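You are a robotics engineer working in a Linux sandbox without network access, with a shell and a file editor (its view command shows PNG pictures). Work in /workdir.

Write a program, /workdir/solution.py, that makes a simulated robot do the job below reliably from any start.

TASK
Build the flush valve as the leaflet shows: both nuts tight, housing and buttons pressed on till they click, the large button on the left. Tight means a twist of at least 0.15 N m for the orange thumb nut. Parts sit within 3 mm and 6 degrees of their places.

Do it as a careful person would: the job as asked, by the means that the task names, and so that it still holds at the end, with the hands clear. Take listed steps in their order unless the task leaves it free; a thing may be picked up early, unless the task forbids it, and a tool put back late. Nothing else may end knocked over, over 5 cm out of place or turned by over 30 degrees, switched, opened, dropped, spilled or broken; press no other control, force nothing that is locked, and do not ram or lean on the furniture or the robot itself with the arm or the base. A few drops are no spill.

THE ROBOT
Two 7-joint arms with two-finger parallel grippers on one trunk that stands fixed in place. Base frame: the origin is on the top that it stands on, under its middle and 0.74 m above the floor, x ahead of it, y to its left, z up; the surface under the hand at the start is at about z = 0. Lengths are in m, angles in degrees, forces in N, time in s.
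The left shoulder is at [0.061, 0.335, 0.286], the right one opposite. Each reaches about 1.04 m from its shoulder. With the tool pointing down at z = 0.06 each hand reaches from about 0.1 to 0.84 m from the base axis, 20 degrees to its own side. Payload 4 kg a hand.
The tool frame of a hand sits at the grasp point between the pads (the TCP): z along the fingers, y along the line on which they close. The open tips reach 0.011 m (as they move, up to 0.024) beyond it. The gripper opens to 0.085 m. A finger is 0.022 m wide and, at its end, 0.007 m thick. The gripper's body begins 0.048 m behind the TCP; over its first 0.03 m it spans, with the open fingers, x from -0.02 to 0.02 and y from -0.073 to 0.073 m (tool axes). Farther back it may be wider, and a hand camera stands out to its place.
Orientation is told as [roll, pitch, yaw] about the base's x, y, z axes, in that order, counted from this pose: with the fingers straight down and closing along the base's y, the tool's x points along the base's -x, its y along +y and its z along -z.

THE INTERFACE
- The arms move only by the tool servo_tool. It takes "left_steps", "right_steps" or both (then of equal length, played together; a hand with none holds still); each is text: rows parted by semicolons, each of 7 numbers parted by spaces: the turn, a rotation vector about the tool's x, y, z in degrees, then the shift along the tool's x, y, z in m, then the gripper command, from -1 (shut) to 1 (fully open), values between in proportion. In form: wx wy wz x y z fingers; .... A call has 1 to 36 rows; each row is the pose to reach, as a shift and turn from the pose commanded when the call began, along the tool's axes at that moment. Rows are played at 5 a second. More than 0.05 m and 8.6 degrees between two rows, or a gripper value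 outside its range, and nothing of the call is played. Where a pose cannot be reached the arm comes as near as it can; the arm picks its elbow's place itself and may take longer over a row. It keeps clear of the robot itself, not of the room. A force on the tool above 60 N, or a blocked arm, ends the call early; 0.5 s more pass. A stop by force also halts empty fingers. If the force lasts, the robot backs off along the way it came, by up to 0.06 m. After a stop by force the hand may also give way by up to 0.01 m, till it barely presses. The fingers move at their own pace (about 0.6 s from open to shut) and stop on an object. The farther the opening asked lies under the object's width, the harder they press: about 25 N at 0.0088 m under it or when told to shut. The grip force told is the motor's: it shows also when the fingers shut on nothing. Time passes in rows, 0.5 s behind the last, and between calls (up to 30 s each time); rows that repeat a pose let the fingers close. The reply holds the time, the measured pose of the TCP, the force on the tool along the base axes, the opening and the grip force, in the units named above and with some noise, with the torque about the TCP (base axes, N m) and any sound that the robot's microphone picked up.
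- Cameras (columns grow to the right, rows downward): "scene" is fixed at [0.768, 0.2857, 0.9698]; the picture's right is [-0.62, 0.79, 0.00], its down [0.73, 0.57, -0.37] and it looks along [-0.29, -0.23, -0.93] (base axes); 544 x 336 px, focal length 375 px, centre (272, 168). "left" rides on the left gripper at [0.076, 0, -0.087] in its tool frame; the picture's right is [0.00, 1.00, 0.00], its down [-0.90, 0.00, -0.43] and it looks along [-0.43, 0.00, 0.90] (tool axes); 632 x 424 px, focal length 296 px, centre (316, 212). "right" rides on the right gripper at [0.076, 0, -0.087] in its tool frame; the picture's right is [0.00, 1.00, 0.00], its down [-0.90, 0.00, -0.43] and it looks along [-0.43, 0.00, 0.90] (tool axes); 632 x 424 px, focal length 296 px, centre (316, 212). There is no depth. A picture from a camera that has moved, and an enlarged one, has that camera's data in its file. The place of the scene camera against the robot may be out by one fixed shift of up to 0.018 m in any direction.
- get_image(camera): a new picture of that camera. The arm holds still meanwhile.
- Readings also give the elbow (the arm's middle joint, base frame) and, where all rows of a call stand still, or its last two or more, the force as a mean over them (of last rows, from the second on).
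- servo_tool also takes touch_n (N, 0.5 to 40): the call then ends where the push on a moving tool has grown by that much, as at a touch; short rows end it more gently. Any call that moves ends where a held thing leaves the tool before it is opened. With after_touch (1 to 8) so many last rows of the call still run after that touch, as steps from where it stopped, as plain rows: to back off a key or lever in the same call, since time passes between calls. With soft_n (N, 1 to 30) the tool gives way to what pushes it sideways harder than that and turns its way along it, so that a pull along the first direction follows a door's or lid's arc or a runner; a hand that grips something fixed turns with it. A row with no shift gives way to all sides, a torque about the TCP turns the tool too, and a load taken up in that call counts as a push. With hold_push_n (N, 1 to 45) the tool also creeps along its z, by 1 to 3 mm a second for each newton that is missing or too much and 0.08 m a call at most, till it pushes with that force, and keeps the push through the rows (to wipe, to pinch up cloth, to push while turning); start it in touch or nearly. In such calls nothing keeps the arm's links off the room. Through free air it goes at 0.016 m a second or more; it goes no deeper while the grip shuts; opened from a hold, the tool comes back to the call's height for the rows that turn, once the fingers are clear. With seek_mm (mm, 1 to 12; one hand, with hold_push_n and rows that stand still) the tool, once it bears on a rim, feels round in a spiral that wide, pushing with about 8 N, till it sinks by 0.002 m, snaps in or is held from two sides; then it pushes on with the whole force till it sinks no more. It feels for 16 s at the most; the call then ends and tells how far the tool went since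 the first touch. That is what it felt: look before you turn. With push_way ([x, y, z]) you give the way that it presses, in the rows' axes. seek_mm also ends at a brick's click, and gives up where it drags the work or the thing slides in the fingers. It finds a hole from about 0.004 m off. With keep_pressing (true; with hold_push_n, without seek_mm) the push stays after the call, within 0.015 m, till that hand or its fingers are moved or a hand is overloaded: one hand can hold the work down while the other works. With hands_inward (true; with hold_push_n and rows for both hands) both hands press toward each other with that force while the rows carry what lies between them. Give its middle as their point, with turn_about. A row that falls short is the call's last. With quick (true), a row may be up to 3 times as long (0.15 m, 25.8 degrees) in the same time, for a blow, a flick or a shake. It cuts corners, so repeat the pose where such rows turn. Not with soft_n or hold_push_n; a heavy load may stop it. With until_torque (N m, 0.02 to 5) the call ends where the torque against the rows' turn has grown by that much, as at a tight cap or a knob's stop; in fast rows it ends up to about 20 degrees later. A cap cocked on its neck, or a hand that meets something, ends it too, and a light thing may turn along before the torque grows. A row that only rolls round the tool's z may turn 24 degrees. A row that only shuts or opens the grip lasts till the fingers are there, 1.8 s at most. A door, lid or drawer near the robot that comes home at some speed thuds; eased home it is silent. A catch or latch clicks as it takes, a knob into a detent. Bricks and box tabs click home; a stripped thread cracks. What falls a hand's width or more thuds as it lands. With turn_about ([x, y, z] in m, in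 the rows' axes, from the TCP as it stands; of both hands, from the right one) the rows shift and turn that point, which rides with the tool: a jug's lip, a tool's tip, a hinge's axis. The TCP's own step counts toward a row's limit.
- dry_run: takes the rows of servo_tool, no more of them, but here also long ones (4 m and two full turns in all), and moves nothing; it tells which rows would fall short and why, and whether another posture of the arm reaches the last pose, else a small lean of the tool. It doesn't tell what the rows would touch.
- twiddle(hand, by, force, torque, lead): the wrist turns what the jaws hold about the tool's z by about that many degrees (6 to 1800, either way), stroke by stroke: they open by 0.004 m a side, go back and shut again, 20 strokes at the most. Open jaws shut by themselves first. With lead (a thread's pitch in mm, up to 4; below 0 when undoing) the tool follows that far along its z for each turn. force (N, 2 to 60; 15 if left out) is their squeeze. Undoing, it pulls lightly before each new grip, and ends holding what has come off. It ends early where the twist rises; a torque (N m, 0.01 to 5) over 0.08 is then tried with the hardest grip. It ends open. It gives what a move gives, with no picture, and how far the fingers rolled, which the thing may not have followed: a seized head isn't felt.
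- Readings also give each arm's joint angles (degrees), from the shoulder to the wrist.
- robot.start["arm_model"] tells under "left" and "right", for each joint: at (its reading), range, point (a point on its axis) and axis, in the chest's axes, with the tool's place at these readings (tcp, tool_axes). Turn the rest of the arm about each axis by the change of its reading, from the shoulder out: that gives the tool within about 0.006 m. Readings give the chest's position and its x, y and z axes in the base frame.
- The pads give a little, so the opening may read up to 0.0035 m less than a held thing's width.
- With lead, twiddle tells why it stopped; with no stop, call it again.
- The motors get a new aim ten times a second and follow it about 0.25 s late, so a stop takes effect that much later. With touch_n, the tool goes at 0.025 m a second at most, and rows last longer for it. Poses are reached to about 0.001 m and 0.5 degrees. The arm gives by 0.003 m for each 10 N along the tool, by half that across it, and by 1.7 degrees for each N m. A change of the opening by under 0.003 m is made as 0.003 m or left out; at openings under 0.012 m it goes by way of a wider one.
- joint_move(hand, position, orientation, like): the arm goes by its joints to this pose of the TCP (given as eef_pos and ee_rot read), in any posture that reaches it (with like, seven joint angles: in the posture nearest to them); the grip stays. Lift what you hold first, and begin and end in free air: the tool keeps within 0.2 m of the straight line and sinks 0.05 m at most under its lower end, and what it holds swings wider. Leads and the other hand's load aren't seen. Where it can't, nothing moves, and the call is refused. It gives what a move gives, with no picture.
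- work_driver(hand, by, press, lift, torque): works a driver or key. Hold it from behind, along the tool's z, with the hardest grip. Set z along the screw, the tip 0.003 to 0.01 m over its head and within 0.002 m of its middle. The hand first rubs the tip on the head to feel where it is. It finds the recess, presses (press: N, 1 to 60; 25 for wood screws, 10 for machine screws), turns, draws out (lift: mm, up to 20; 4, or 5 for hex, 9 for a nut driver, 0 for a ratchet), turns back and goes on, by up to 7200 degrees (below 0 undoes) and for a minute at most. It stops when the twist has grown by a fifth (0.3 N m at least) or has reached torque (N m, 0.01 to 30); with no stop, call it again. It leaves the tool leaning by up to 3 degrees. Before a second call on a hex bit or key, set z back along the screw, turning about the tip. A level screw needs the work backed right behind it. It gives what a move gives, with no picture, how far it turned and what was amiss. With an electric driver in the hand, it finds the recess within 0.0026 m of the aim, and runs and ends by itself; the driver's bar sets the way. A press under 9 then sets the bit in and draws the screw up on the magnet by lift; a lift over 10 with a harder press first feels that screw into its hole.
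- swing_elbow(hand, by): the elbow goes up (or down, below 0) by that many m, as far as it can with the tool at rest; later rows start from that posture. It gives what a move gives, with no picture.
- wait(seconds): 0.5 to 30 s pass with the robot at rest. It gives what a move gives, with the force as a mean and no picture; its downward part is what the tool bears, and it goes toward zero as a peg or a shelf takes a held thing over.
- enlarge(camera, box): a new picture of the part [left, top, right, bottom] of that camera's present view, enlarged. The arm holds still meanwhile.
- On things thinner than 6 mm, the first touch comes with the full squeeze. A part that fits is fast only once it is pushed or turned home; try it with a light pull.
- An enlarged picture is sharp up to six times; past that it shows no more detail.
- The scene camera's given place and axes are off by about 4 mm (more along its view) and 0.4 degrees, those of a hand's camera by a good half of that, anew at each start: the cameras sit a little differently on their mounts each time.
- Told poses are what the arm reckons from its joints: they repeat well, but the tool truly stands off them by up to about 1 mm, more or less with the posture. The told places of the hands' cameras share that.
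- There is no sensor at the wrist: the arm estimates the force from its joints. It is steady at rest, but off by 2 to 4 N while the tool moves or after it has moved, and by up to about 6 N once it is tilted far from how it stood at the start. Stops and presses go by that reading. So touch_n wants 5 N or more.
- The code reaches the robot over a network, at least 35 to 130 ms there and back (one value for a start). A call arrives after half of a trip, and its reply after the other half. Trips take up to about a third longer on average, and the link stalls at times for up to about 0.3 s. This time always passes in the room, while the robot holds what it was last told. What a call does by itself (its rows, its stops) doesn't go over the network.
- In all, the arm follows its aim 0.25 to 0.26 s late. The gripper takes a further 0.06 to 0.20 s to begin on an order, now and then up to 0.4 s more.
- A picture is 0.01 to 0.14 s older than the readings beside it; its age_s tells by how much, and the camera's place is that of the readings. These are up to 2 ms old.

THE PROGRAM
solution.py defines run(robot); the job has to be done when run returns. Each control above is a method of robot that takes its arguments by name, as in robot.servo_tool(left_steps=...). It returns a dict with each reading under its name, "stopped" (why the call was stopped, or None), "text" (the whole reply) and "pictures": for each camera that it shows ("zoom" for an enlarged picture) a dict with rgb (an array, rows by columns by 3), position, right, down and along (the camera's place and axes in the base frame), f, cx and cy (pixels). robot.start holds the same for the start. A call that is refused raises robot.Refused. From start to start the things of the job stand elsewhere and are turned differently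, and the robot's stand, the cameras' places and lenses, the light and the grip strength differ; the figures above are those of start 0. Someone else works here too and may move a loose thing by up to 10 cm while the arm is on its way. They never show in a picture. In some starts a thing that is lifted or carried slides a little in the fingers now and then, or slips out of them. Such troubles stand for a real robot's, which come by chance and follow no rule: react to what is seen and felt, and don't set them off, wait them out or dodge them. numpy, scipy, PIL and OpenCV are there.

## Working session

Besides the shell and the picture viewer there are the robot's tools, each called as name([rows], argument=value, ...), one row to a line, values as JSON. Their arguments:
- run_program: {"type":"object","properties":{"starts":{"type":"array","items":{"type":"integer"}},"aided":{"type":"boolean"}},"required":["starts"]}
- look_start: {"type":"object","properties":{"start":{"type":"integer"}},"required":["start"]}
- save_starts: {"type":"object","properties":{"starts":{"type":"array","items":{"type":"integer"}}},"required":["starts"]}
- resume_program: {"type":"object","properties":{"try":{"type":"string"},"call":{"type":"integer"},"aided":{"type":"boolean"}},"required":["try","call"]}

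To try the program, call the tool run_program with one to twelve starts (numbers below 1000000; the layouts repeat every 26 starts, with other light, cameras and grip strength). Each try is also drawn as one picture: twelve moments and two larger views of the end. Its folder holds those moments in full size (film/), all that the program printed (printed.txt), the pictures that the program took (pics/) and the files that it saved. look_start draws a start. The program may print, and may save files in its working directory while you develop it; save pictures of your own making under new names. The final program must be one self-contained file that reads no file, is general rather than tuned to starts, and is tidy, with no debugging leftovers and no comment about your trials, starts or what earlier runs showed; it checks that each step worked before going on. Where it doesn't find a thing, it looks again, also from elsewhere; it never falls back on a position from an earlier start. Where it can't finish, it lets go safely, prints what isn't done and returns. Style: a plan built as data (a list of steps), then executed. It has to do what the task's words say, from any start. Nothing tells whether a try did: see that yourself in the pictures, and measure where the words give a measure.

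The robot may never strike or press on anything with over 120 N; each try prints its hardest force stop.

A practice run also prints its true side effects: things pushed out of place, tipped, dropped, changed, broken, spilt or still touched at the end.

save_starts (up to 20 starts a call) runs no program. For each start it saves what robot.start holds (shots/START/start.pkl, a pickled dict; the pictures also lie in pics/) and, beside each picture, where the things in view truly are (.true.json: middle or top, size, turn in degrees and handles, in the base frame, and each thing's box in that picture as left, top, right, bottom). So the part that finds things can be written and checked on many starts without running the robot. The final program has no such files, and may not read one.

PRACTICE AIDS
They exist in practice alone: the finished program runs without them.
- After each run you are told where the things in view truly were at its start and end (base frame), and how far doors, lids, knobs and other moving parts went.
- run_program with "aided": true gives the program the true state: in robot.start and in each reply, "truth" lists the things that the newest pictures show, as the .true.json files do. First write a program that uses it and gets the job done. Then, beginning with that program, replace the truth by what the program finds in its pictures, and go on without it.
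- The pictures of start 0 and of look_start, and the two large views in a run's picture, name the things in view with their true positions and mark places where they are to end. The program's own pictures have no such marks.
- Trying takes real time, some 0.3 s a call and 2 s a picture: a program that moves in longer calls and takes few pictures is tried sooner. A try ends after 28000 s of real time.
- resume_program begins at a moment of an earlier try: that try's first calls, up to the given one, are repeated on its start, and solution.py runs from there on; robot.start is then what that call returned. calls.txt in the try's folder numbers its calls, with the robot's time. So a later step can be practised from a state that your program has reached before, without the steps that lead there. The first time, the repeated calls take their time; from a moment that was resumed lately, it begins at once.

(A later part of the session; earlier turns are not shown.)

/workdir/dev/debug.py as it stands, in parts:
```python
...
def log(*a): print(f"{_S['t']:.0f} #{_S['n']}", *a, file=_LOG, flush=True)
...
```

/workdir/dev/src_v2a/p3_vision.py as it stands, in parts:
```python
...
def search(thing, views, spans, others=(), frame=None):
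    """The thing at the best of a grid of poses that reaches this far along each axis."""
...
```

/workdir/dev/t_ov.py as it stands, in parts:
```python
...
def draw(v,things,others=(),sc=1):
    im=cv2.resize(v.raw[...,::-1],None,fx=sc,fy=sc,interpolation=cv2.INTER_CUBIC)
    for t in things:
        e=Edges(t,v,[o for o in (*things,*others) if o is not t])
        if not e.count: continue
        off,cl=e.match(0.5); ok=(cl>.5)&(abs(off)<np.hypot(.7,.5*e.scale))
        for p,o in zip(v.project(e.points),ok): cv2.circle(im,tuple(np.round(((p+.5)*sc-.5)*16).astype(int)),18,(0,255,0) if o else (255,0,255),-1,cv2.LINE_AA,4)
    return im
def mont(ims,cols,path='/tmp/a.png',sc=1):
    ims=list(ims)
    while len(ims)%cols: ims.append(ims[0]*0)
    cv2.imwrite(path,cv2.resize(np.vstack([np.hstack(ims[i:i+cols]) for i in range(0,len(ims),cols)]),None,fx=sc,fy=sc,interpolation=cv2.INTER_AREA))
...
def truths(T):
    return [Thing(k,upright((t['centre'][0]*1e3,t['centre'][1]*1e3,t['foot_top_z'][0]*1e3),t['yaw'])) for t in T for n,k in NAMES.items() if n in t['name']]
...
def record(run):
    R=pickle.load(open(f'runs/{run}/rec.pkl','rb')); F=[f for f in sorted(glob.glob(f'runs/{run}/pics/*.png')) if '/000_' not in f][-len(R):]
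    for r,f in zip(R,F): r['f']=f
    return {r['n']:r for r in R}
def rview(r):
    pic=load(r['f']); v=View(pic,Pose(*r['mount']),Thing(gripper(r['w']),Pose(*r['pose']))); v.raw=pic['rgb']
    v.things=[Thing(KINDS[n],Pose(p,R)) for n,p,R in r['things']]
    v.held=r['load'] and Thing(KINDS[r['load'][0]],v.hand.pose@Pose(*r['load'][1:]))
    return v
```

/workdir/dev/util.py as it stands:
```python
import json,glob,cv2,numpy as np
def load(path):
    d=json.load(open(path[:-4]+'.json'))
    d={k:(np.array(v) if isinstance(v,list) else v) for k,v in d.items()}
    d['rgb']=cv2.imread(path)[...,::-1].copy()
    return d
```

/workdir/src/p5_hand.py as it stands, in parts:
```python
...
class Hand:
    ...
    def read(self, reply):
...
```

```bash
cd /workdir; echo == 64; awk '/DONE large button/{f=1} f' runs/028_start64/log.txt | cut -c1-150 | grep -v "False 0.[012]" | head -60; echo == 75; grep -A32 "left the tool" runs/028_start75/log.txt | grep -v "False 0.[012]" | cut -c1-170;  grep twiddle runs/028_start75/log.txt | cut -c1-200
```

```text
== 64
919 #375 DONE large button
919 #376   chose [268.8  92.2  39.5] yaw 180 tilt 20 lean 20 crowd 0.0
925 #378   ! take_hold Setback('the small button is not where it was')
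925 #378   ! fit Setback('the small button is not where it was')
930 #384     see small button True 0.41 at [314.7  81.    8.5] tilt 90.0 err [ -71.2 -169.   -12.5] truetilt 0
930 #384     see small button True 0.31 at [ 299.4 -147.     8.5] tilt 90.0 err [ -64.8 -396.2  -12.5] truetilt 0
942 #388     see small button False 0.37 at [298.9  73.7  19.8] tilt 100.1 err [ -65.3 -177.6   -3.2] truetilt 0
942 #388   examine small button NONE
952 #393     see small button False 0.30 at [ 299.7 -149.5   15. ] tilt 109.5 err [ -64.9 -400.7   -9.7] truetilt 0
952 #393     see small button False 0.40 at [ 318.8 -146.6    1.7] tilt 79.5 err [ -67.  -397.6  -17.3] truetilt 0
952 #393   examine small button NONE
957 #399     see small button True 0.46 at [471.5 -48.7 215. ] tilt 0.0 err [  96.5 -299.7  205. ] truetilt 0
957 #399     see small button True 0.33 at [446.5 -63.6 128. ] tilt 180.0 err [  71.5 -314.6   96. ] truetilt 0
957 #399     see small button True 0.32 at [479.3 -40.7 210.5] tilt 90.0 err [ 105.2 -280.7  189.5] truetilt 0
972 #403     see small button False 0.38 at [471.6 -54.8 215. ] tilt 9.6 err [  97.7 -307.3  204.8] truetilt 0
972 #403     see small button False 0.44 at [473.3 -57.5 234.5] tilt 170.4 err [  97.3 -306.9  202.6] truetilt 0
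972 #403   examine small button NONE
977 #407   examine small button NONE
981 #411   examine small button NONE
987 #417     see small button True 0.32 at [ 384.  -169.6   47. ] tilt 180.0 err [   9.  -420.6   15. ] truetilt 0
987 #417     see small button True 0.32 at [427.  -36.   31.5] tilt 90.0 err [  41.1 -288.    10.5] truetilt 0
1000 #421     see small button False 0.36 at [ 381.3 -173.1   34.8] tilt 159.5 err [   4.5 -427.5    3.5] truetilt 0
1000 #421     see small button False 0.35 at [ 376.8 -178.6   13.8] tilt 22.6 err [   4.6 -426.4    3. ] truetilt 0
1000 #421   examine small button NONE
1006 #425     see small button False 0.50 at [427.  -35.1  28.8] tilt 91.1 err [  41.1 -287.2    7.6] truetilt 0
1006 #425     see small button False 0.54 at [428.  -29.6  39.4] tilt 93.6 err [  42.  -280.1   17.7] truetilt 0
1006 #425     see small button True 0.67 at [407.1 -28.3  37.6] tilt 84.7 err [  43.  -280.1   17.6] truetilt 0
1006 #425   examine small button at [407.1 -28.3  37.6] tilt 84.7 err [  43.  -280.1   17.6] truetilt 0
1006 #425 HUNTED small button at [407.1 -28.3  37.6] tilt 84.7 err [  43.  -280.1   17.6] truetilt 0
1006 #426   chose [415.8 -23.6  59.7] yaw 175 tilt 16 lean 90 crowd 38.7
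1010 #428   ! take_hold Setback('the small button is not where it was')
1010 #428   ! fit Setback('the small button is not where it was')
1014 #434     see small button True 0.38 at [445.6  13.2 114.5] tilt 90.0 err [  71.7 -226.9   93.5] truetilt 0
1014 #434     see small button True 0.36 at [459.1 -53.5 237. ] tilt 180.0 err [  84.1 -304.5  205. ] truetilt 0
1026 #438     see small button False 0.34 at [446.7   3.9 110. ] tilt 102.2 err [  71.6 -236.4   86.7] truetilt 0
1026 #438     see small button False 0.54 at [446.7  27.3 110.1] tilt 84.2 err [  71.8 -234.6   90.2] truetilt 0
1026 #438   examine small button NONE
1033 #442     see small button False 0.39 at [468.2 -58.  233.2] tilt 149.8 err [  89.  -305.5  202.7] truetilt 0
1033 #442     see small button False 0.38 at [459.3 -48.5 214.4] tilt 36.6 err [  88.4 -304.5  202.2] truetilt 0
1033 #442   examine small button NONE
1039 #448     see small button True 0.46 at [471.5 -48.4 215. ] tilt 0.0 err [  96.5 -299.4  205. ] truetilt 0
1039 #448     see small button True 0.33 at [443.7 -60.3 128. ] tilt 180.0 err [  68.7 -311.3   96. ] truetilt 0
1039 #448     see small button True 0.32 at [478.7 -40.7 210.5] tilt 90.0 err [ 104.8 -280.7  189.5] truetilt 0
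1052 #452     see small button False 0.37 at [471.3 -54.2 214.2] tilt 10.4 err [  97.4 -306.8  204. ] truetilt 0
1052 #452     see small button False 0.42 at [473.4 -57.5 233.8] tilt 166.7 err [  97.2 -306.3  202.1] truetilt 0
1052 #452   examine small button NONE
1057 #456     see small button False 0.44 at [444.3 -57.7 130.6] tilt 179.7 err [  69.3 -308.6   98.6] truetilt 0
1057 #456     see small button False 0.41 at [447.2 -60.  118.3] tilt 177.1 err [  71.8 -310.7   86.3] truetilt 0
1057 #456   examine small button NONE
1063 #460   examine small button NONE
1068 #466     see small button True 0.38 at [427.6 -33.9  31.5] tilt 90.0 err [  41.8 -286.8   10.5] truetilt 0
1078 #470     see small button False 0.33 at [428.4 -31.3  31. ] tilt 89.8 err [  42.5 -284.2   10. ] truetilt 0
1078 #470     see small button False 0.47 at [426.7 -32.3  27.9] tilt 82.7 err [  40.8 -283.3    8.3] truetilt 0
1078 #470     see small button False 0.35 at [409.4 -37.9  28.7] tilt 73.2 err [  44.9 -288.1   10.9] truetilt 0
1078 #470   examine small button NONE
1088 #477     see small button True 0.52 at [467.7  -5.9 202. ] tilt 0.0 err [  92.7 -256.9  192. ] truetilt 0
1088 #477     see small button True 0.36 at [375.4 251.1  10. ] tilt 0.0 err [ 0.4  0.1 -0. ] truetilt 0
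1088 #477     see small button True 0.44 at [467.9 -49.2 210.5] tilt 90.0 err [ 103.8 -298.7  189.5] truetilt 0
1100 #481     see small button False 0.33 at [478.8  -2.1 225.6] tilt 160.0 err [ 100.6 -251.1  194.3] truetilt 0
1100 #481   examine small button NONE
== 75
203 #126      servo_tool [ 509.9 -132.5  235.4] F [-0.9  1.   0.4] the held thing left the tool;  {'heard': 'thud'} 
203 #126   ! line_up Setback('the part slipped out of the fingers')
203 #126   ! fit Setback('the part slipped out of the fingers')
209 #132   examine guide bridge NONE
215 #138     see guide bridge True 0.51 at [ 509.9 -153.8   10. ] tilt 0.0 err [-0.1 -0.8 -5. ] truetilt 6
226 #142     see guide bridge True 0.84 at [ 510.9 -153.8   15.6] tilt 3.8 err [ 0.9 -0.5  0.6] truetilt 6
226 #142     see guide bridge True 0.90 at [ 511.  -154.1   15.5] tilt 6.2 err [ 1.  -0.7  0.5] truetilt 6
226 #142     see guide bridge True 0.91 at [ 511.  -153.2   23.5] tilt 173.7 err [ 1.  -0.7  0.5] truetilt 6
226 #142   examine guide bridge at [ 510.9 -153.8   15.6] tilt 3.8 err [ 0.9 -0.5  0.6] truetilt 6
226 #142 HUNTED guide bridge at [ 510.9 -153.5   18. ] tilt 0.0 err [ 0.9 -0.5  3. ] truetilt 6
226 #142   chose [ 510.9 -153.5   35.2] yaw 200 tilt 0 lean 0 crowd 16.8
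231 #144     see guide bridge True 0.90 at [ 510.9 -153.3   18. ] tilt 0.0 err [ 0.9 -0.3  3. ] truetilt 6
234 #147     see guide bridge True 0.61 at [ 511.3 -152.8   18. ] tilt 0.0 err [1.3 0.2 3. ] truetilt 6
237 #149      servo_tool 10 [ 510.3 -153.7   36.7] F [-1.  -0.1  4.3]   
237 #150     see guide bridge True 0.55 at [ 511.3 -153.    18. ] tilt 0.0 err [1.3 0.  3. ] truetilt 6
240 #151   grip guide bridge yaw -160 [  0.6  -2.5 -21.6]
241 #153   load guide bridge moved [-1.1  0.4 -3.9] 0.2 true [-0.7 -0.7 -3.3] 6 w 44.7
247 #156     seat True 0.83 [460.4  63.8  10. ] 89.86
250 #159   load guide bridge moved [-0.8  0.8 -1.6] 0.3 true [-1.4  0.  -2.8] 6 w 44.7
250 #159     seat True 0.79 [460.7  64.   10. ] 89.78
252 #161   lined yaw -91 [460.7  64. ] off [-0.5 -0.1]
253 #162      servo_tool 7 [460.4  63.6 199.5] F [ 0.  -0.3 -0.3]   
253 #162   lower guide bridge to 166.0 got 166.3
257 #163      servo_tool 7 [459.9  63.6 144.7] F [-0.3 -0.5 -0.7]   
257 #163   lower guide bridge to 111.8 got 111.5
268 #170     see guide bridge True 0.87 at [460.7  63.7  97.8] tilt 0.2 err [ 0.6 -0.3 -0.2] truetilt 0
268 #170     see guide bridge True 0.87 at [460.7  63.7  97.8] tilt 0.3 err [ 0.7 -0.3 -0.2] truetilt 0
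268 #170     see guide bridge True 0.70 at [457.7  63.7  98.6] tilt 17.2 err [-1.1 -0.3  0.4] truetilt 0
268 #170     see guide bridge False 0.50 at [463.2  64.3 109.4] tilt 9.8 err [ 3.5 -0.4 11.3] truetilt 0
537 #306      twiddle left 1800 15 0.28 1.25 [460.6 121.4 203.2] F [ 0.5 -0.2 -0.2]  {'fingers rolled': 960.0, 'strokes': 6} 
609 #308      twiddle left 1800 15 0.28 1.25 [460.4 122.4 199.4] F [ 0.5  0.2 -0.6]  {'fingers rolled': 900.0, 'strokes': 6} 
662 #310      twiddle left 1800 15 0.28 1.25 [460.7 122.4 200.5] F [-0.1 -0.7  0.3] the twist at the wrist rose to {'fingers rolled': 450.0, 'strokes': 5} 
759 #338      twiddle left 1800 15 0.28 1.25 [460.3   9.2 205.1] F [ 0.5 -0.3 -1.7]  {'fingers rolled': 960.0, 'strokes': 6} 
832 #340      twiddle left 1800 15 0.28 1.25 [460.1  10.6 204.4] F [ 0.2 -0.6 -1.3]  {'fingers rolled': 900.0, 'strokes': 6} 
884 #342      twiddle left 1800 15 0.28 1.25 [460.8  10.1 200.1] F [-0.3 -0.5 -1.2] the twist at the wrist rose to {'fingers rolled': 476.0, 'strokes': 5} 
```

```bash
cd /workdir; grep -E "^(37[7-9]|38[0-4]) " runs/028_start67/all.txt;  grep -E "^(33[3-9]) " runs/028_start72/all.txt; grep -m40 "small button\|SURVEY" runs/028_start64/log.txt | head -14 | cut -c1-150; for s in $(seq 64 75); do grep -m3 "#17 .*small button\|#1[0-9] .*small button" runs/028_start$s/log.txt | cut -c1-90 | tr '\n' '|'; echo; done
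```

```text
377 left 0.00009 -0.00412 0.02585 -0.00015 -0.00008 0.00001 -1.00000 [460.2 -33.4 230.6] [  0.   -0.1 -89.2] F [-0.3  1.4 -2. ] w 46.0  
378 left 0.00000 0.00000 -0.00000 0.00002 0.00000 0.01208 -1.00000 [460.1 -34.3 218.4] [  0.   -0.1 -89.2] F [-0.5  1.9 -2.2] w 46.0  
379 left -0.00000 0.00000 -0.00000 -0.00000 0.00000 -0.00000 -1.00000 [460.4 -34.6 211.8] [  0.2  -0.4 -89.2] F [-1.  -0.7  7.7] w 46.0  
380 left -0.00000 0.00000 -0.00000 -0.00000 0.00000 -0.00000 -1.00000 [459.9 -34.6 210.9] [  0.   -0.5 -89.2] F [-3.5  4.  18.5] w 46.0  snap
381 left -0.00000 0.00000 -0.00000 -0.00000 0.00000 -0.00000 0.24706 [459.9 -34.5 210.7] [  0.   -0.5 -89.2] F [ 0.6  0.1 -0.8] w 53.1  
382 left 0.00000 -0.00000 0.00000 0.00000 0.00000 -0.02521 0.24706 [459.7 -35.2 223.3] [ -0.3  -0.1 -89.2] F [-0.6  0.4 -1.8] w 53.1  
383 left 0.00000 0.00000 0.00000 0.00000 0.00000 -0.02532 0.24706 [460.5 -34.  249.7] [ -0.2  -0.1 -89.2] F [-0.7  0.6 -1.1] w 53.1  
384 left 0.00000 0.00000 -0.00000 -0.00003 -0.00008 -0.01611 0.24706 [459.7 -34.6 264.9] [ -0.2  -0.1 -89.2] F [-0.1  1.3 -0.6] w 53.1  
333 left -0.00000 -0.00000 0.00000 -0.00004 -0.00001 0.01196 -1.00000 [461.3 -33.3 212.9] [  0.1   0.3 -89.5] F [ 0.2 -3.  -2.5] w 46.1  
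334 left -0.00000 0.00000 -0.00000 -0.00000 0.00000 -0.00000 -1.00000 [461.3 -33.9 206.5] [  0.1   0.1 -89.5] F [-1.  -0.2  8.5] w 46.1  
335 left -0.00000 0.00000 -0.00000 -0.00000 0.00000 -0.00000 -1.00000 [460.8 -33.6 205.7] [  0.    0.1 -89.5] F [-3.8  1.4 18.8] w 46.1  snap
336 left -0.00000 0.00000 -0.00000 -0.00000 0.00000 -0.00000 0.24941 [460.8 -33.6 205.5] [  0.    0.1 -89.5] F [-0.3 -1.5 -2.2] w 53.2  
337 left -0.00000 0.00000 -0.00000 -0.00000 -0.00000 -0.02520 0.24941 [461.7 -33.1 218.5] [  0.    0.1 -89.5] F [ 0.3 -0.9 -2. ] w 53.2  
338 left 0.00000 0.00000 0.00000 -0.00000 0.00000 -0.02510 0.24941 [461.1 -32.9 243.9] [  0.1   0.1 -89.5] F [ 1.6 -1.7 -2.8] w 53.2  
339 left 0.00000 -0.00000 0.00000 0.00004 0.00001 -0.02132 0.24941 [462.  -33.2 264.2] [  0.1   0.1 -89.5] F [-0.7 -3.  -2.2] w 53.2  
33 #17     see small button True 0.36 at [260.7  91.1  10. ] tilt 0.0 err [-114.3 -159.9   -0. ] truetilt 0
33 #17     see small button True 0.33 at [256.9  67.4  10. ] tilt 0.0 err [-118.1 -183.6   -0. ] truetilt 0
33 #17     see small button False 0.24 at [259.7 106.7  10. ] tilt 0.0 err [-115.3 -144.3    0. ] truetilt 0
33 #17     see small button False 0.23 at [262.2 128.5  10. ] tilt 0.0 err [-112.8 -122.5    0. ] truetilt 0
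33 #17 SURVEY left [-1.2  1.2 -5.6 -0.2  0.2 -0.2] [460.7 -34.9  10. ] 7
77 #32 SURVEY right [ 1.5  0.4  4.1  0.   0.1 -0.2] [460.  -34.5  10. ] 13
925 #378   ! take_hold Setback('the small button is not where it was')
925 #378   ! fit Setback('the small button is not where it was')
930 #384     see small button True 0.41 at [314.7  81.    8.5] tilt 90.0 err [ -71.2 -169.   -12.5] truetilt 0
930 #384     see small button True 0.31 at [ 299.4 -147.     8.5] tilt 90.0 err [ -64.8 -396.2  -12.5] truetilt 0
930 #384     see small button False 0.24 at [330.2 276.7  22. ] tilt 180.0 err [-44.8  25.7 -10. ] truetilt 0
930 #384     see small button False 0.22 at [328.2 278.7   0. ] tilt 0.0 err [-46.8  27.7 -10. ] truetilt 0
930 #384     see small button False 0.21 at [ 330.2 -141.5   22. ] tilt 180.0 err [ -44.8 -392.5  -10. ] truetilt 0
930 #384     see small button False 0.16 at [327.9 -50.6  -0. ] tilt 0.0 err [ -47.1 -301.6  -10. ] truetilt 0
33 #17     see small button True 0.36 at [260.7  91.1  10. ] tilt 0.0 err [-114.3 -159.9  |33 #17     see small button True 0.33 at [256.9  67.4  10. ] tilt 0.0 err [-118.1 -183.6  |33 #17     see small button False 0.24 at [259.7 106.7  10. ] tilt 0.0 err [-115.3 -144.3 |
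34 #17     see small button True 0.47 at [374.4 251.4  10. ] tilt 0.0 err [-0.6  0.4  0. ]|34 #17     see small button True 0.33 at [253.4  86.5  10. ] tilt 0.0 err [-121.6 -164.5  |34 #17     see small button False 0.30 at [251.2  62.8  10. ] tilt 0.0 err [-123.8 -188.2 |
33 #17     see small button True 0.50 at [375.9 251.   10. ] tilt 0.0 err [ 0.9  0.  -0. ]|33 #17     see small button True 0.33 at [252.2 194.3  10. ] tilt 0.0 err [-122.8  -56.7  |33 #17     see small button False 0.30 at [255.1  99.   10. ] tilt 0.0 err [-119.9 -152.  |
32 #17     see small button True 0.45 at [375.  250.7  10. ] tilt 0.0 err [-0.  -0.3  0. ]|32 #17     see small button False 0.29 at [270.9  47.8  10. ] tilt 0.0 err [-104.1 -203.2 |32 #17     see small button False 0.24 at [269.3 118.9  10. ] tilt 0.0 err [-105.7 -132.1 |
32 #17     see small button True 0.49 at [373.6 350.8  10. ] tilt 0.0 err [-1.4 -0.2 -0. ]|32 #17     see small button True 0.40 at [257.5 140.4  10. ] tilt 0.0 err [-117.5 -210.6  |32 #17     see small button True 0.30 at [258.4 179.4  10. ] tilt 0.0 err [-116.6 -171.6  |
32 #17     see small button True 0.54 at [375.3 251.2  10. ] tilt 0.0 err [ 0.3  0.2 -0. ]|32 #17     see small button True 0.37 at [244.3  51.1  10. ] tilt 0.0 err [-130.7 -199.9  |32 #17     see small button True 0.34 at [225.9 145.3  10. ] tilt 0.0 err [-149.1 -105.7  |
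33 #17     see small button True 0.47 at [374.3 251.7  10. ] tilt 0.0 err [-0.7  0.7  0. ]|33 #17     see small button False 0.29 at [229.3  45.8  10. ] tilt 0.0 err [-145.7 -205.2 |33 #17     see small button False 0.25 at [386. 181.  10.] tilt 0.0 err [ 11. -70.  -0.] t|
33 #17     see small button True 0.46 at [375.2 351.4  10. ] tilt 0.0 err [ 0.2  0.4 -0. ]|33 #17     see small button True 0.43 at [226.8 136.3  10. ] tilt 0.0 err [-148.2 -214.7  |33 #17     see small button False 0.27 at [225.9 112.7  10. ] tilt 0.0 err [-149.1 -238.3 |
33 #17     see small button True 0.42 at [374.2 252.1  10. ] tilt 0.0 err [-0.8  1.1  0. ]|33 #17     see small button True 0.31 at [259.1 119.5  10. ] tilt 0.0 err [-115.9 -131.5  |33 #17     see small button False 0.26 at [256.4  99.5  10. ] tilt 0.0 err [-118.6 -151.5 |
32 #17     see small button True 0.39 at [374.5 250.2  10. ] tilt 0.0 err [-0.5 -0.8  0. ]|32 #17     see small button True 0.31 at [250.4  51.5  10. ] tilt 0.0 err [-124.6 -199.5  |32 #17     see small button False 0.23 at [239.6 123.6  10. ] tilt 0.0 err [-135.4 -127.4 |
35 #17     see small button True 0.42 at [373.9 301.8  10. ] tilt 0.0 err [-1.1  0.8  0. ]|35 #17     see small button True 0.41 at [233.9 106.2  10. ] tilt 0.0 err [-141.1 -194.8  |35 #17     see small button True 0.31 at [232.6  82.8  10. ] tilt 0.0 err [-142.4 -218.2  |
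33 #17     see small button True 0.51 at [375.1 351.4  10. ] tilt 0.0 err [0.1 0.4 0. ] tr|33 #17     see small button True 0.37 at [241.2 145.   10. ] tilt 0.0 err [-133.8 -206.   |33 #17     see small button False 0.29 at [239.3 121.7  10. ] tilt 0.0 err [-135.7 -229.3 |
```

```bash
cd /workdir; cat > /tmp/x.py <<'E'
exec(open('dev/t_ov.py').read())
R=record('028_start64'); ns=sorted(R); print(ns[:16])
V=[rview(R[n]) for n in ns[4:7]]
T=truths(R[ns[5]]['truth'])
mont([v.raw[...,::-1] for v in V]+[draw(V[1],[t for t in T if t.kind.name.endswith('button')])],2)
E
python3 /tmp/x.py
```

```text
[5, 7, 9, 11, 13, 15, 17, 20, 22, 24, 26, 28, 30, 32, 34, 37]
```

View /tmp/a.png

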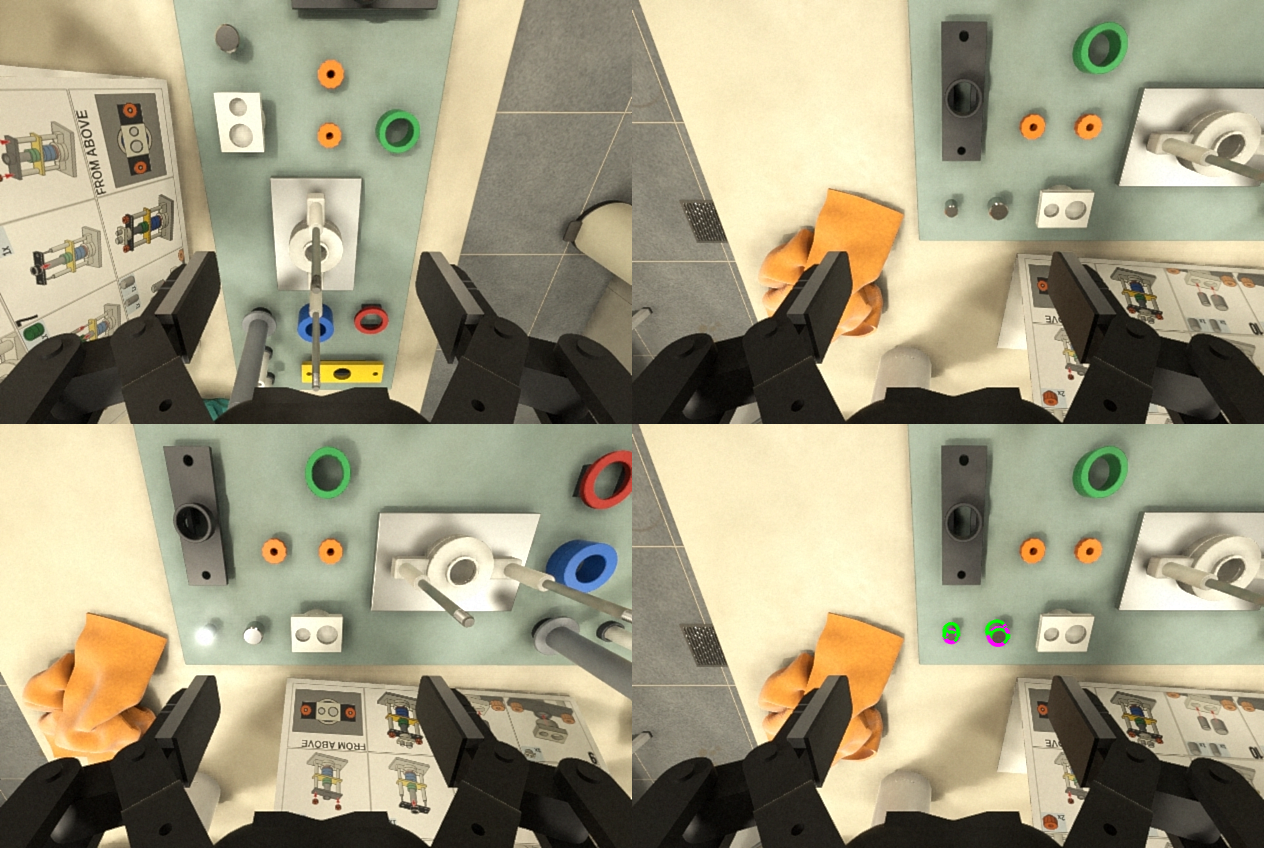

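```bash
cd /workdir; cat > dev/t_margin.py <<'E'
import re,glob,sys,collections
import numpy as np
D=collections.defaultdict(list)
for f in sorted(sum((glob.glob(f'runs/{a}*/log.txt') for a in sys.argv[1:]),[])):
    L=open(f).read().split('\n'); stage=None; k=0
    for i,l in enumerate(L):
        if ' chose ' in l: k=0; stage='hold'
        if ' grip ' in l or ' ! ' in l: stage=None
        m=re.search(r'see (.*) (True|False) (\S+) at',l)
        if m and stage=='hold': k+=1; D[m.group(1),f'hold{k}'].append(float(m.group(3)))
        m=re.search(r'inspect (.*?) (\[.*|None)',l)
        if m:
            j=i-2; sc=[]
            while ' see ' in L[j]: sc.append(float(re.search(r'(True|False) (\S+)',L[j]).group(2))); j-=1
            D[m.group(1),'insp'].append(max(sc,default=0))
        m=re.search(r'seat (True|False) (\S+) \[',l)
        if m: D['seat','follow'].append(float(m.group(2)))
for k in sorted(D): print(k,len(D[k]),np.sort(D[k])[:5],f'med {np.median(D[k]):.2f}')
E
python3 dev/t_margin.py 028; grep -A12 "1100 #481   examine" runs/028_start64/log.txt | cut -c1-140
```

```text
('button housing', 'hold1') 15 [0.83 0.83 0.86 0.86 0.87] med 0.87
('button housing', 'hold2') 14 [0.81 0.81 0.83 0.83 0.84] med 0.85
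('button housing', 'hold3') 14 [0.76 0.78 0.8  0.8  0.8 ] med 0.82
('button housing', 'insp') 14 [0.74 0.75 0.76 0.77 0.78] med 0.80
('guide bridge', 'hold1') 13 [0.9  0.95 0.96 0.96 0.96] med 0.97
('guide bridge', 'hold2') 13 [0.61 0.92 0.93 0.94 0.94] med 0.95
('guide bridge', 'hold3') 13 [0.55 0.88 0.89 0.92 0.93] med 0.94
('guide bridge', 'insp') 12 [0.78 0.82 0.82 0.84 0.85] med 0.86
('large button', 'hold1') 12 [0.76 0.79 0.8  0.81 0.83] med 0.83
('large button', 'hold2') 12 [0.64 0.68 0.7  0.75 0.76] med 0.77
('large button', 'hold3') 12 [0.74 0.76 0.76 0.79 0.81] med 0.82
('large button', 'insp') 12 [0.73 0.77 0.78 0.79 0.8 ] med 0.81
('large float', 'hold1') 12 [0.86 0.89 0.89 0.9  0.9 ] med 0.91
('large float', 'hold2') 12 [0.83 0.86 0.87 0.88 0.88] med 0.90
('large float', 'hold3') 12 [0.82 0.87 0.87 0.89 0.9 ] med 0.90
('large float', 'insp') 12 [0.78 0.82 0.83 0.83 0.85] med 0.85
('overflow tube', 'hold1') 12 [0.8  0.82 0.85 0.86 0.88] med 0.89
('overflow tube', 'hold2') 12 [0.78 0.79 0.79 0.79 0.79] med 0.82
('overflow tube', 'hold3') 12 [0.74 0.76 0.76 0.78 0.78] med 0.79
('overflow tube', 'insp') 12 [0.73 0.79 0.79 0.8  0.81] med 0.81
('seal', 'hold1') 15 [0.9  0.9  0.91 0.92 0.92] med 0.93
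('seal', 'hold2') 15 [0.88 0.9  0.91 0.92 0.92] med 0.93
('seal', 'hold3') 15 [0.84 0.86 0.86 0.88 0.88] med 0.91
('seal', 'insp') 12 [0.85 0.87 0.88 0.89 0.89] med 0.91
('seat', 'follow') 255 [0.6  0.63 0.7  0.7  0.71] med 0.85
('small button', 'hold1') 12 [0.82 0.82 0.84 0.84 0.84] med 0.84
('small button', 'hold2') 12 [0.65 0.71 0.72 0.72 0.75] med 0.77
('small button', 'hold3') 12 [0.72 0.73 0.75 0.76 0.78] med 0.80
('small button', 'insp') 12 [0.74 0.75 0.76 0.78 0.79] med 0.80
('small float', 'hold1') 13 [0.77 0.82 0.84 0.84 0.84] med 0.87
('small float', 'hold2') 12 [0.77 0.77 0.81 0.84 0.85] med 0.85
('small float', 'hold3') 12 [0.77 0.8  0.81 0.84 0.85] med 0.86
('small float', 'insp') 12 [0.79 0.82 0.84 0.85 0.85] med 0.85
('spacer sleeve', 'hold1') 25 [0.51 0.53 0.54 0.55 0.55] med 0.90
('spacer sleeve', 'hold2') 25 [0.81 0.87 0.87 0.88 0.88] med 0.91
('spacer sleeve', 'hold3') 25 [0.77 0.81 0.84 0.84 0.85] med 0.88
('spacer sleeve', 'insp') 24 [0.81 0.82 0.87 0.87 0.87] med 0.89
('thumb nut', 'hold1') 25 [0.88 0.89 0.89 0.89 0.89] med 0.90
('thumb nut', 'hold2') 24 [0.75 0.75 0.76 0.77 0.77] med 0.80
('thumb nut', 'hold3') 24 [0.7  0.72 0.73 0.73 0.74] med 0.78
('thumb nut', 'insp') 25 [0.28 0.75 0.75 0.76 0.76] med 0.81
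('top bridge', 'hold1') 12 [0.61 0.64 0.65 0.68 0.68] med 0.69
('top bridge', 'hold2') 12 [0.7  0.73 0.76 0.77 0.78] med 0.80
('top bridge', 'hold3') 12 [0.56 0.64 0.64 0.65 0.66] med 0.69
('top bridge', 'insp') 12 [0.71 0.73 0.73 0.77 0.79] med 0.80
1100 #481   examine small button NONE
1106 #485     see small button True 0.68 at [375.8 250.8  10.9] tilt 0.3 err [ 0.9 -0.1  0.9] truetilt 0
1106 #485     see small button True 0.68 at [375.8 250.8  10.9] tilt 0.4 err [ 0.9 -0.2  0.9] truetilt 0
1106 #485     see small button True 0.61 at [375.9 250.9  31.5] tilt 179.8 err [ 0.9 -0.2 -0.5] truetilt 0
1106 #485   examine small button at [375.8 250.8  10.9] tilt 0.3 err [ 0.9 -0.1  0.9] truetilt 0
1106 #485 HUNTED small button at [375.9 250.9  10. ] tilt 0.0 err [ 0.9 -0.1  0. ] truetilt 0
1106 #485   chose [375.9 250.9  44.6] yaw 180 tilt 0 lean 0 crowd 0.0
1110 #487     see small button True 0.84 at [375.4 251.   10. ] tilt 0.0 err [ 0.4  0.  -0. ] truetilt 0
1114 #490     see small button True 0.75 at [376. 251.  10.] tilt 0.0 err [ 1. -0. -0.] truetilt 0
1117 #492      servo_tool 10 [375.6 251.1  44.4] F [ 1.8 -1.2  2.1]   
1117 #493     see small button True 0.78 at [375.7 250.7  10. ] tilt 0.0 err [ 0.7 -0.3 -0. ] truetilt 0
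1118 #494   grip small button yaw -180 [ -0.1   0.1 -34.4]
1120 #496   load small button moved [ 0.1  0.4 -0.5] 0.2 true [0.2 0.4 0.8] 0 w 16.8
```

```bash
cd /workdir; for s in 64 66 69 71; do echo == $s; grep -B2 -A3 "snap" runs/028_start$s/all.txt | cut -d' ' -f1,8- | cut -c1-110; done
```

```text
== 64
335 0.01205 -1.00000 [461.4 -34.2 213.7] [  0.    0.2 -89.3] F [-2.  -0.6  1.6] w 46.1  
336 -0.00000 -1.00000 [461.4 -34.1 207.2] [  0.1   0.1 -89.3] F [ 1.8 -0.1  4.2] w 46.1  
337 -0.00000 -1.00000 [460.8 -33.9 206.3] [  0.    0.  -89.3] F [-2.1  3.6 17.1] w 46.1  snap
338 -0.00000 0.24941 [460.8 -33.8 206.1] [  0.    0.1 -89.3] F [2.6 0.1 0. ] w 53.1  
339 -0.02511 0.24941 [460.7 -33.7 220.6] [  0.    0.  -89.3] F [ 2.1 -1.8 -1.6] w 53.1  
340 -0.03633 0.24941 [460.9 -34.1 256.8] [  0.1   0.  -89.3] F [ 1.2 -1.  -1. ] w 53.1  
--
365 -0.00006 -1.00000 [460.8 -48.4 240. ] [ -0.2   0.4 180. ] F [ 0.6 -1.4 -0.1] w 24.0  
366 0.01004 -1.00000 [461.  -48.4 229.8] [ -0.2   0.4 180. ] F [ 1.  -1.4  3.5] w 24.0  
367 -0.00000 -1.00000 [460.7 -48.2 228.9] [ -0.1   0.4 180. ] F [-1.7  1.2 12.8] w 24.0  snap
368 -0.00000 -0.27059 [460.7 -48.2 228.8] [ -0.1   0.4 180. ] F [ 0.5 -1.7  2.6] w 30.7  
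369 -0.02543 -0.27059 [461.1 -48.1 247.5] [ -0.1   0.4 180. ] F [ 0.5 -0.6 -2.1] w 30.7  
370 -0.01240 -0.27059 [461.  -47.7 260.1] [ -0.1   0.4 180. ] F [ 0.4  0.3 -2.3] w 30.7  
--
503 0.01509 -1.00000 [460.7 -18.5 239.9] [  0.    0.3 -90.2] F [ 2.   0.  -0.1] w 16.8  
504 0.01001 -1.00000 [460.3 -18.2 230.1] [  0.    0.3 -90.2] F [ 2.5 -0.8  2. ] w 16.8  
505 -0.00000 -1.00000 [460.7 -18.5 228.9] [  0.1   0.1 -90.2] F [-1.2  2.3 13.1] w 16.8  snap
506 -0.00000 -0.44000 [460.6 -18.4 228.8] [  0.1   0.1 -90.2] F [ 1.8 -0.3  0.9] w 23.7  
507 -0.02531 -0.44000 [460.7 -18.5 247. ] [ -0.2   0.3 -90.2] F [0.5 0.4 0.1] w 23.7  
508 -0.01261 -0.44000 [460.2 -18.4 260.2] [ -0.2   0.3 -90.2] F [-0.2  1.2 -2.2] w 23.7  
== 66
335 0.01194 -1.00000 [461.2 -35.6 212.6] [  0.    0.  -90.4] F [ 0.5 -0.7  0.8] w 46.0  
336 -0.00000 -1.00000 [461.7 -35.6 207.2] [  0.1  -0.2 -90.4] F [ 0.6 -1.1  6.6] w 46.0  
337 -0.00000 -1.00000 [461.2 -35.7 205.8] [  0.1  -0.1 -90.4] F [-2.9  2.4 18.1] w 46.0  snap
338 -0.00000 0.24706 [461.2 -35.7 205.8] [  0.1  -0.2 -90.4] F [ 0.9 -1.6  1.4] w 53.2  
339 -0.02503 0.24706 [461.5 -35.3 220.3] [  0.    0.3 -90.4] F [ 1.6 -2.   0. ] w 53.2  
340 -0.03681 0.24706 [460.6 -35.9 256.9] [  0.    0.3 -90.3] F [ 0.3 -0.6 -0.5] w 53.2  
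--
364 0.01464 -1.00000 [461.3 -48.2 240. ] [   0.     0.8 -180. ] F [ 0.1 -0.7 -0.5] w 24.1  
365 0.01014 -1.00000 [461.2 -48.1 229.9] [  -0.1    0.7 -180. ] F [-1.2 -0.9  3.1] w 24.1  
366 -0.00000 -1.00000 [460.9 -48.  228.7] [   0.     0.7 -180. ] F [-3.4  1.2 11.6] w 24.1  snap
367 -0.00000 -0.26824 [460.9 -47.9 228.5] [  -0.1    0.6 -180. ] F [-0.7 -1.3  1.3] w 31.6  
368 -0.02563 -0.26824 [461.1 -47.9 248.3] [   0.     0.7 -180. ] F [-1.1 -0.2  0.2] w 31.6  
369 -0.01221 -0.26824 [460.9 -47.7 259.5] [   0.     0.6 -180. ] F [-1.1 -0.4  0.9] w 31.6  
--
392 0.01518 -1.00000 [461.8 -17.6 239.3] [ -0.2   0.8 -97.5] F [-0.3 -0.6  0. ] w 16.8  
393 0.01006 -1.00000 [461.7 -18.  229.8] [ -0.2   0.8 -97.5] F [-0.4 -1.   1.1] w 16.8  
394 -0.00000 -1.00000 [461.4 -18.4 228.6] [ -0.1   0.5 -97.5] F [-3.3  0.7 11.6] w 16.8  snap
395 -0.00000 -0.44000 [461.4 -18.3 228.6] [ -0.1   0.4 -97.5] F [-0.5 -0.3  0.4] w 23.7  
396 -0.02569 -0.44000 [461.8 -17.8 247.2] [ -0.2   0.9 -97.5] F [ 0.1 -0.7  0.3] w 23.7  
397 -0.01248 -0.44000 [462.3 -18.  258.9] [ -0.1   0.8 -97.5] F [ 0.4 -2.5  0.5] w 23.7  
== 69
332 0.01210 -1.00000 [460.7 -34.1 214.1] [  0.1   0.4 -89.7] F [ 0.1  0.6 -0.5] w 46.0  
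333 -0.00000 -1.00000 [460.2 -34.3 207.1] [  0.1   0.1 -89.7] F [-1.2  1.4  9.8] w 46.0  
334 -0.00000 -1.00000 [460.2 -34.6 206.1] [  0.1   0.1 -89.7] F [-3.   3.1 19.5] w 46.0  snap
335 -0.00000 0.24706 [460.2 -34.5 205.9] [  0.    0.1 -89.7] F [0.5 0.8 2.2] w 53.1  
336 -0.02526 0.24706 [460.1 -33.6 220.6] [  0.1   0.1 -89.7] F [ 0.6  1.6 -0.2] w 53.1  
337 -0.03637 0.24706 [460.3 -33.8 255.9] [ -0.1   0.2 -89.8] F [-1.1  0.3  0.4] w 53.1  
--
362 0.00011 -1.00000 [461.6 -46.6 239.8] [  0.2   0.6 180. ] F [0.3 0.6 0.8] w 23.9  
363 0.01005 -1.00000 [461.3 -47.3 229.5] [  0.1   0.5 180. ] F [-1.2 -0.2  1. ] w 23.9  
364 -0.00000 -1.00000 [460.5 -47.3 228.5] [  0.2   0.6 180. ] F [-3.2  3.  12.4] w 23.9  snap
365 -0.00000 -0.27294 [460.6 -47.2 228.3] [  0.1   0.5 180. ] F [-0.1  0.6  0.6] w 30.9  
366 -0.02540 -0.27294 [461.3 -47.  246.9] [  0.2   0.5 180. ] F [ 0.1  0.3 -0.2] w 30.9  
367 -0.01289 -0.27294 [460.6 -46.9 259.4] [  0.1   0.5 180. ] F [ 0.9  1.  -0.5] w 30.9  
--
390 0.01511 -1.00000 [460.4 -18.1 239.9] [-0.3  0.4 89.9] F [-1.   0.6  0.7] w 16.8  
391 0.01008 -1.00000 [460.3 -17.4 230. ] [-0.2  0.3 89.9] F [-0.7  0.5  2.8] w 16.8  
392 -0.00000 -1.00000 [459.9 -17.2 228.6] [-0.3  0.2 89.9] F [-3.6  4.9 12.2] w 16.8  snap
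393 -0.00000 -0.44000 [459.9 -17.1 228.6] [-0.2  0.4 89.9] F [-0.6  0.3  0.5] w 23.5  
394 -0.02536 -0.44000 [460.1 -17.6 247.6] [-0.3  0.4 89.9] F [-0.6  1.  -0.2] w 23.5  
395 -0.01263 -0.44000 [459.9 -17.3 259.8] [-0.3  0.4 89.9] F [-0.7  1.   0.8] w 23.5  
== 71
334 0.01221 -1.00000 [460.6  64.8 212.9] [  0.    0.1 -89.6] F [2.4 0.3 1.3] w 46.0  
335 -0.00000 -1.00000 [460.7  64.7 207.4] [  0.1   0.1 -89.6] F [ 1.1 -1.2  5.2] w 46.0  
336 -0.00000 -1.00000 [460.8  65.2 206.1] [  0.    0.1 -89.6] F [-3.3  1.5 19.5] w 46.0  snap
337 -0.00000 0.24706 [460.7  65.2 205.9] [  0.    0.1 -89.6] F [ 1.5 -1.2  2.3] w 53.2  
338 -0.02516 0.24706 [461.   65.5 221.9] [  0.1   0.1 -89.6] F [ 0.4 -2.9  0.5] w 53.2  
339 -0.03612 0.24706 [461.1  65.1 258.2] [  0.1   0.1 -89.6] F [ 2.1 -2.7 -0.2] w 53.2  
--
362 0.01462 -1.00000 [462.   51.7 238.5] [ -0.1   0.2 179.9] F [-0.4 -2.1  1.6] w 24.0  
363 0.00987 -1.00000 [462.   51.5 234.5] [ -0.1   0.2 179.9] F [-1.  -1.8  2.1] w 24.0 stopped in row 3 (left 
364 -0.00000 -1.00000 [460.7  51.9 227.8] [  0.    0.  179.9] F [-0.3 -1.3  4.5] w 24.0  snap
365 -0.00000 -0.27059 [462.2  52.7 226.4] [  -0.1    0.2 -179.8] F [ 2.2 -2.6  2.1] w 31.7  
366 -0.02525 -0.27059 [461.8  51.7 252.8] [   0.     0.3 -179.8] F [ 1.7 -1.8  0.6] w 31.7  
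367 -0.01227 -0.27059 [461.7  51.8 265.2] [   0.     0.3 -179.8] F [ 0.5 -0.7 -1.8] w 31.7  
--
389 0.01508 -1.00000 [460.9  81.8 239.3] [  0.1   0.4 -89.9] F [ 1.9 -1.7  0.3] w 16.7  
390 0.00981 -1.00000 [460.6  81.7 230.7] [  0.2   0.3 -89.9] F [ 2.6 -2.7  3.2] w 16.7  
391 -0.00000 -1.00000 [460.4  81.6 229.7] [  0.1   0.2 -89.9] F [ 0.2 -1.1 12.8] w 16.7  snap
392 -0.00000 -0.44235 [460.4  81.6 229.6] [  0.1   0.1 -89.9] F [ 3.1 -2.1  0.8] w 23.5  
393 -0.02534 -0.44235 [461.2  82.2 248.6] [  0.    0.5 -89.9] F [ 0.9 -1.4  1.9] w 23.5  
394 -0.01159 -0.44235 [460.6  82.2 259.8] [  0.    0.6 -89.9] F [-0.3 -3.9  0.7] w 23.5  
```

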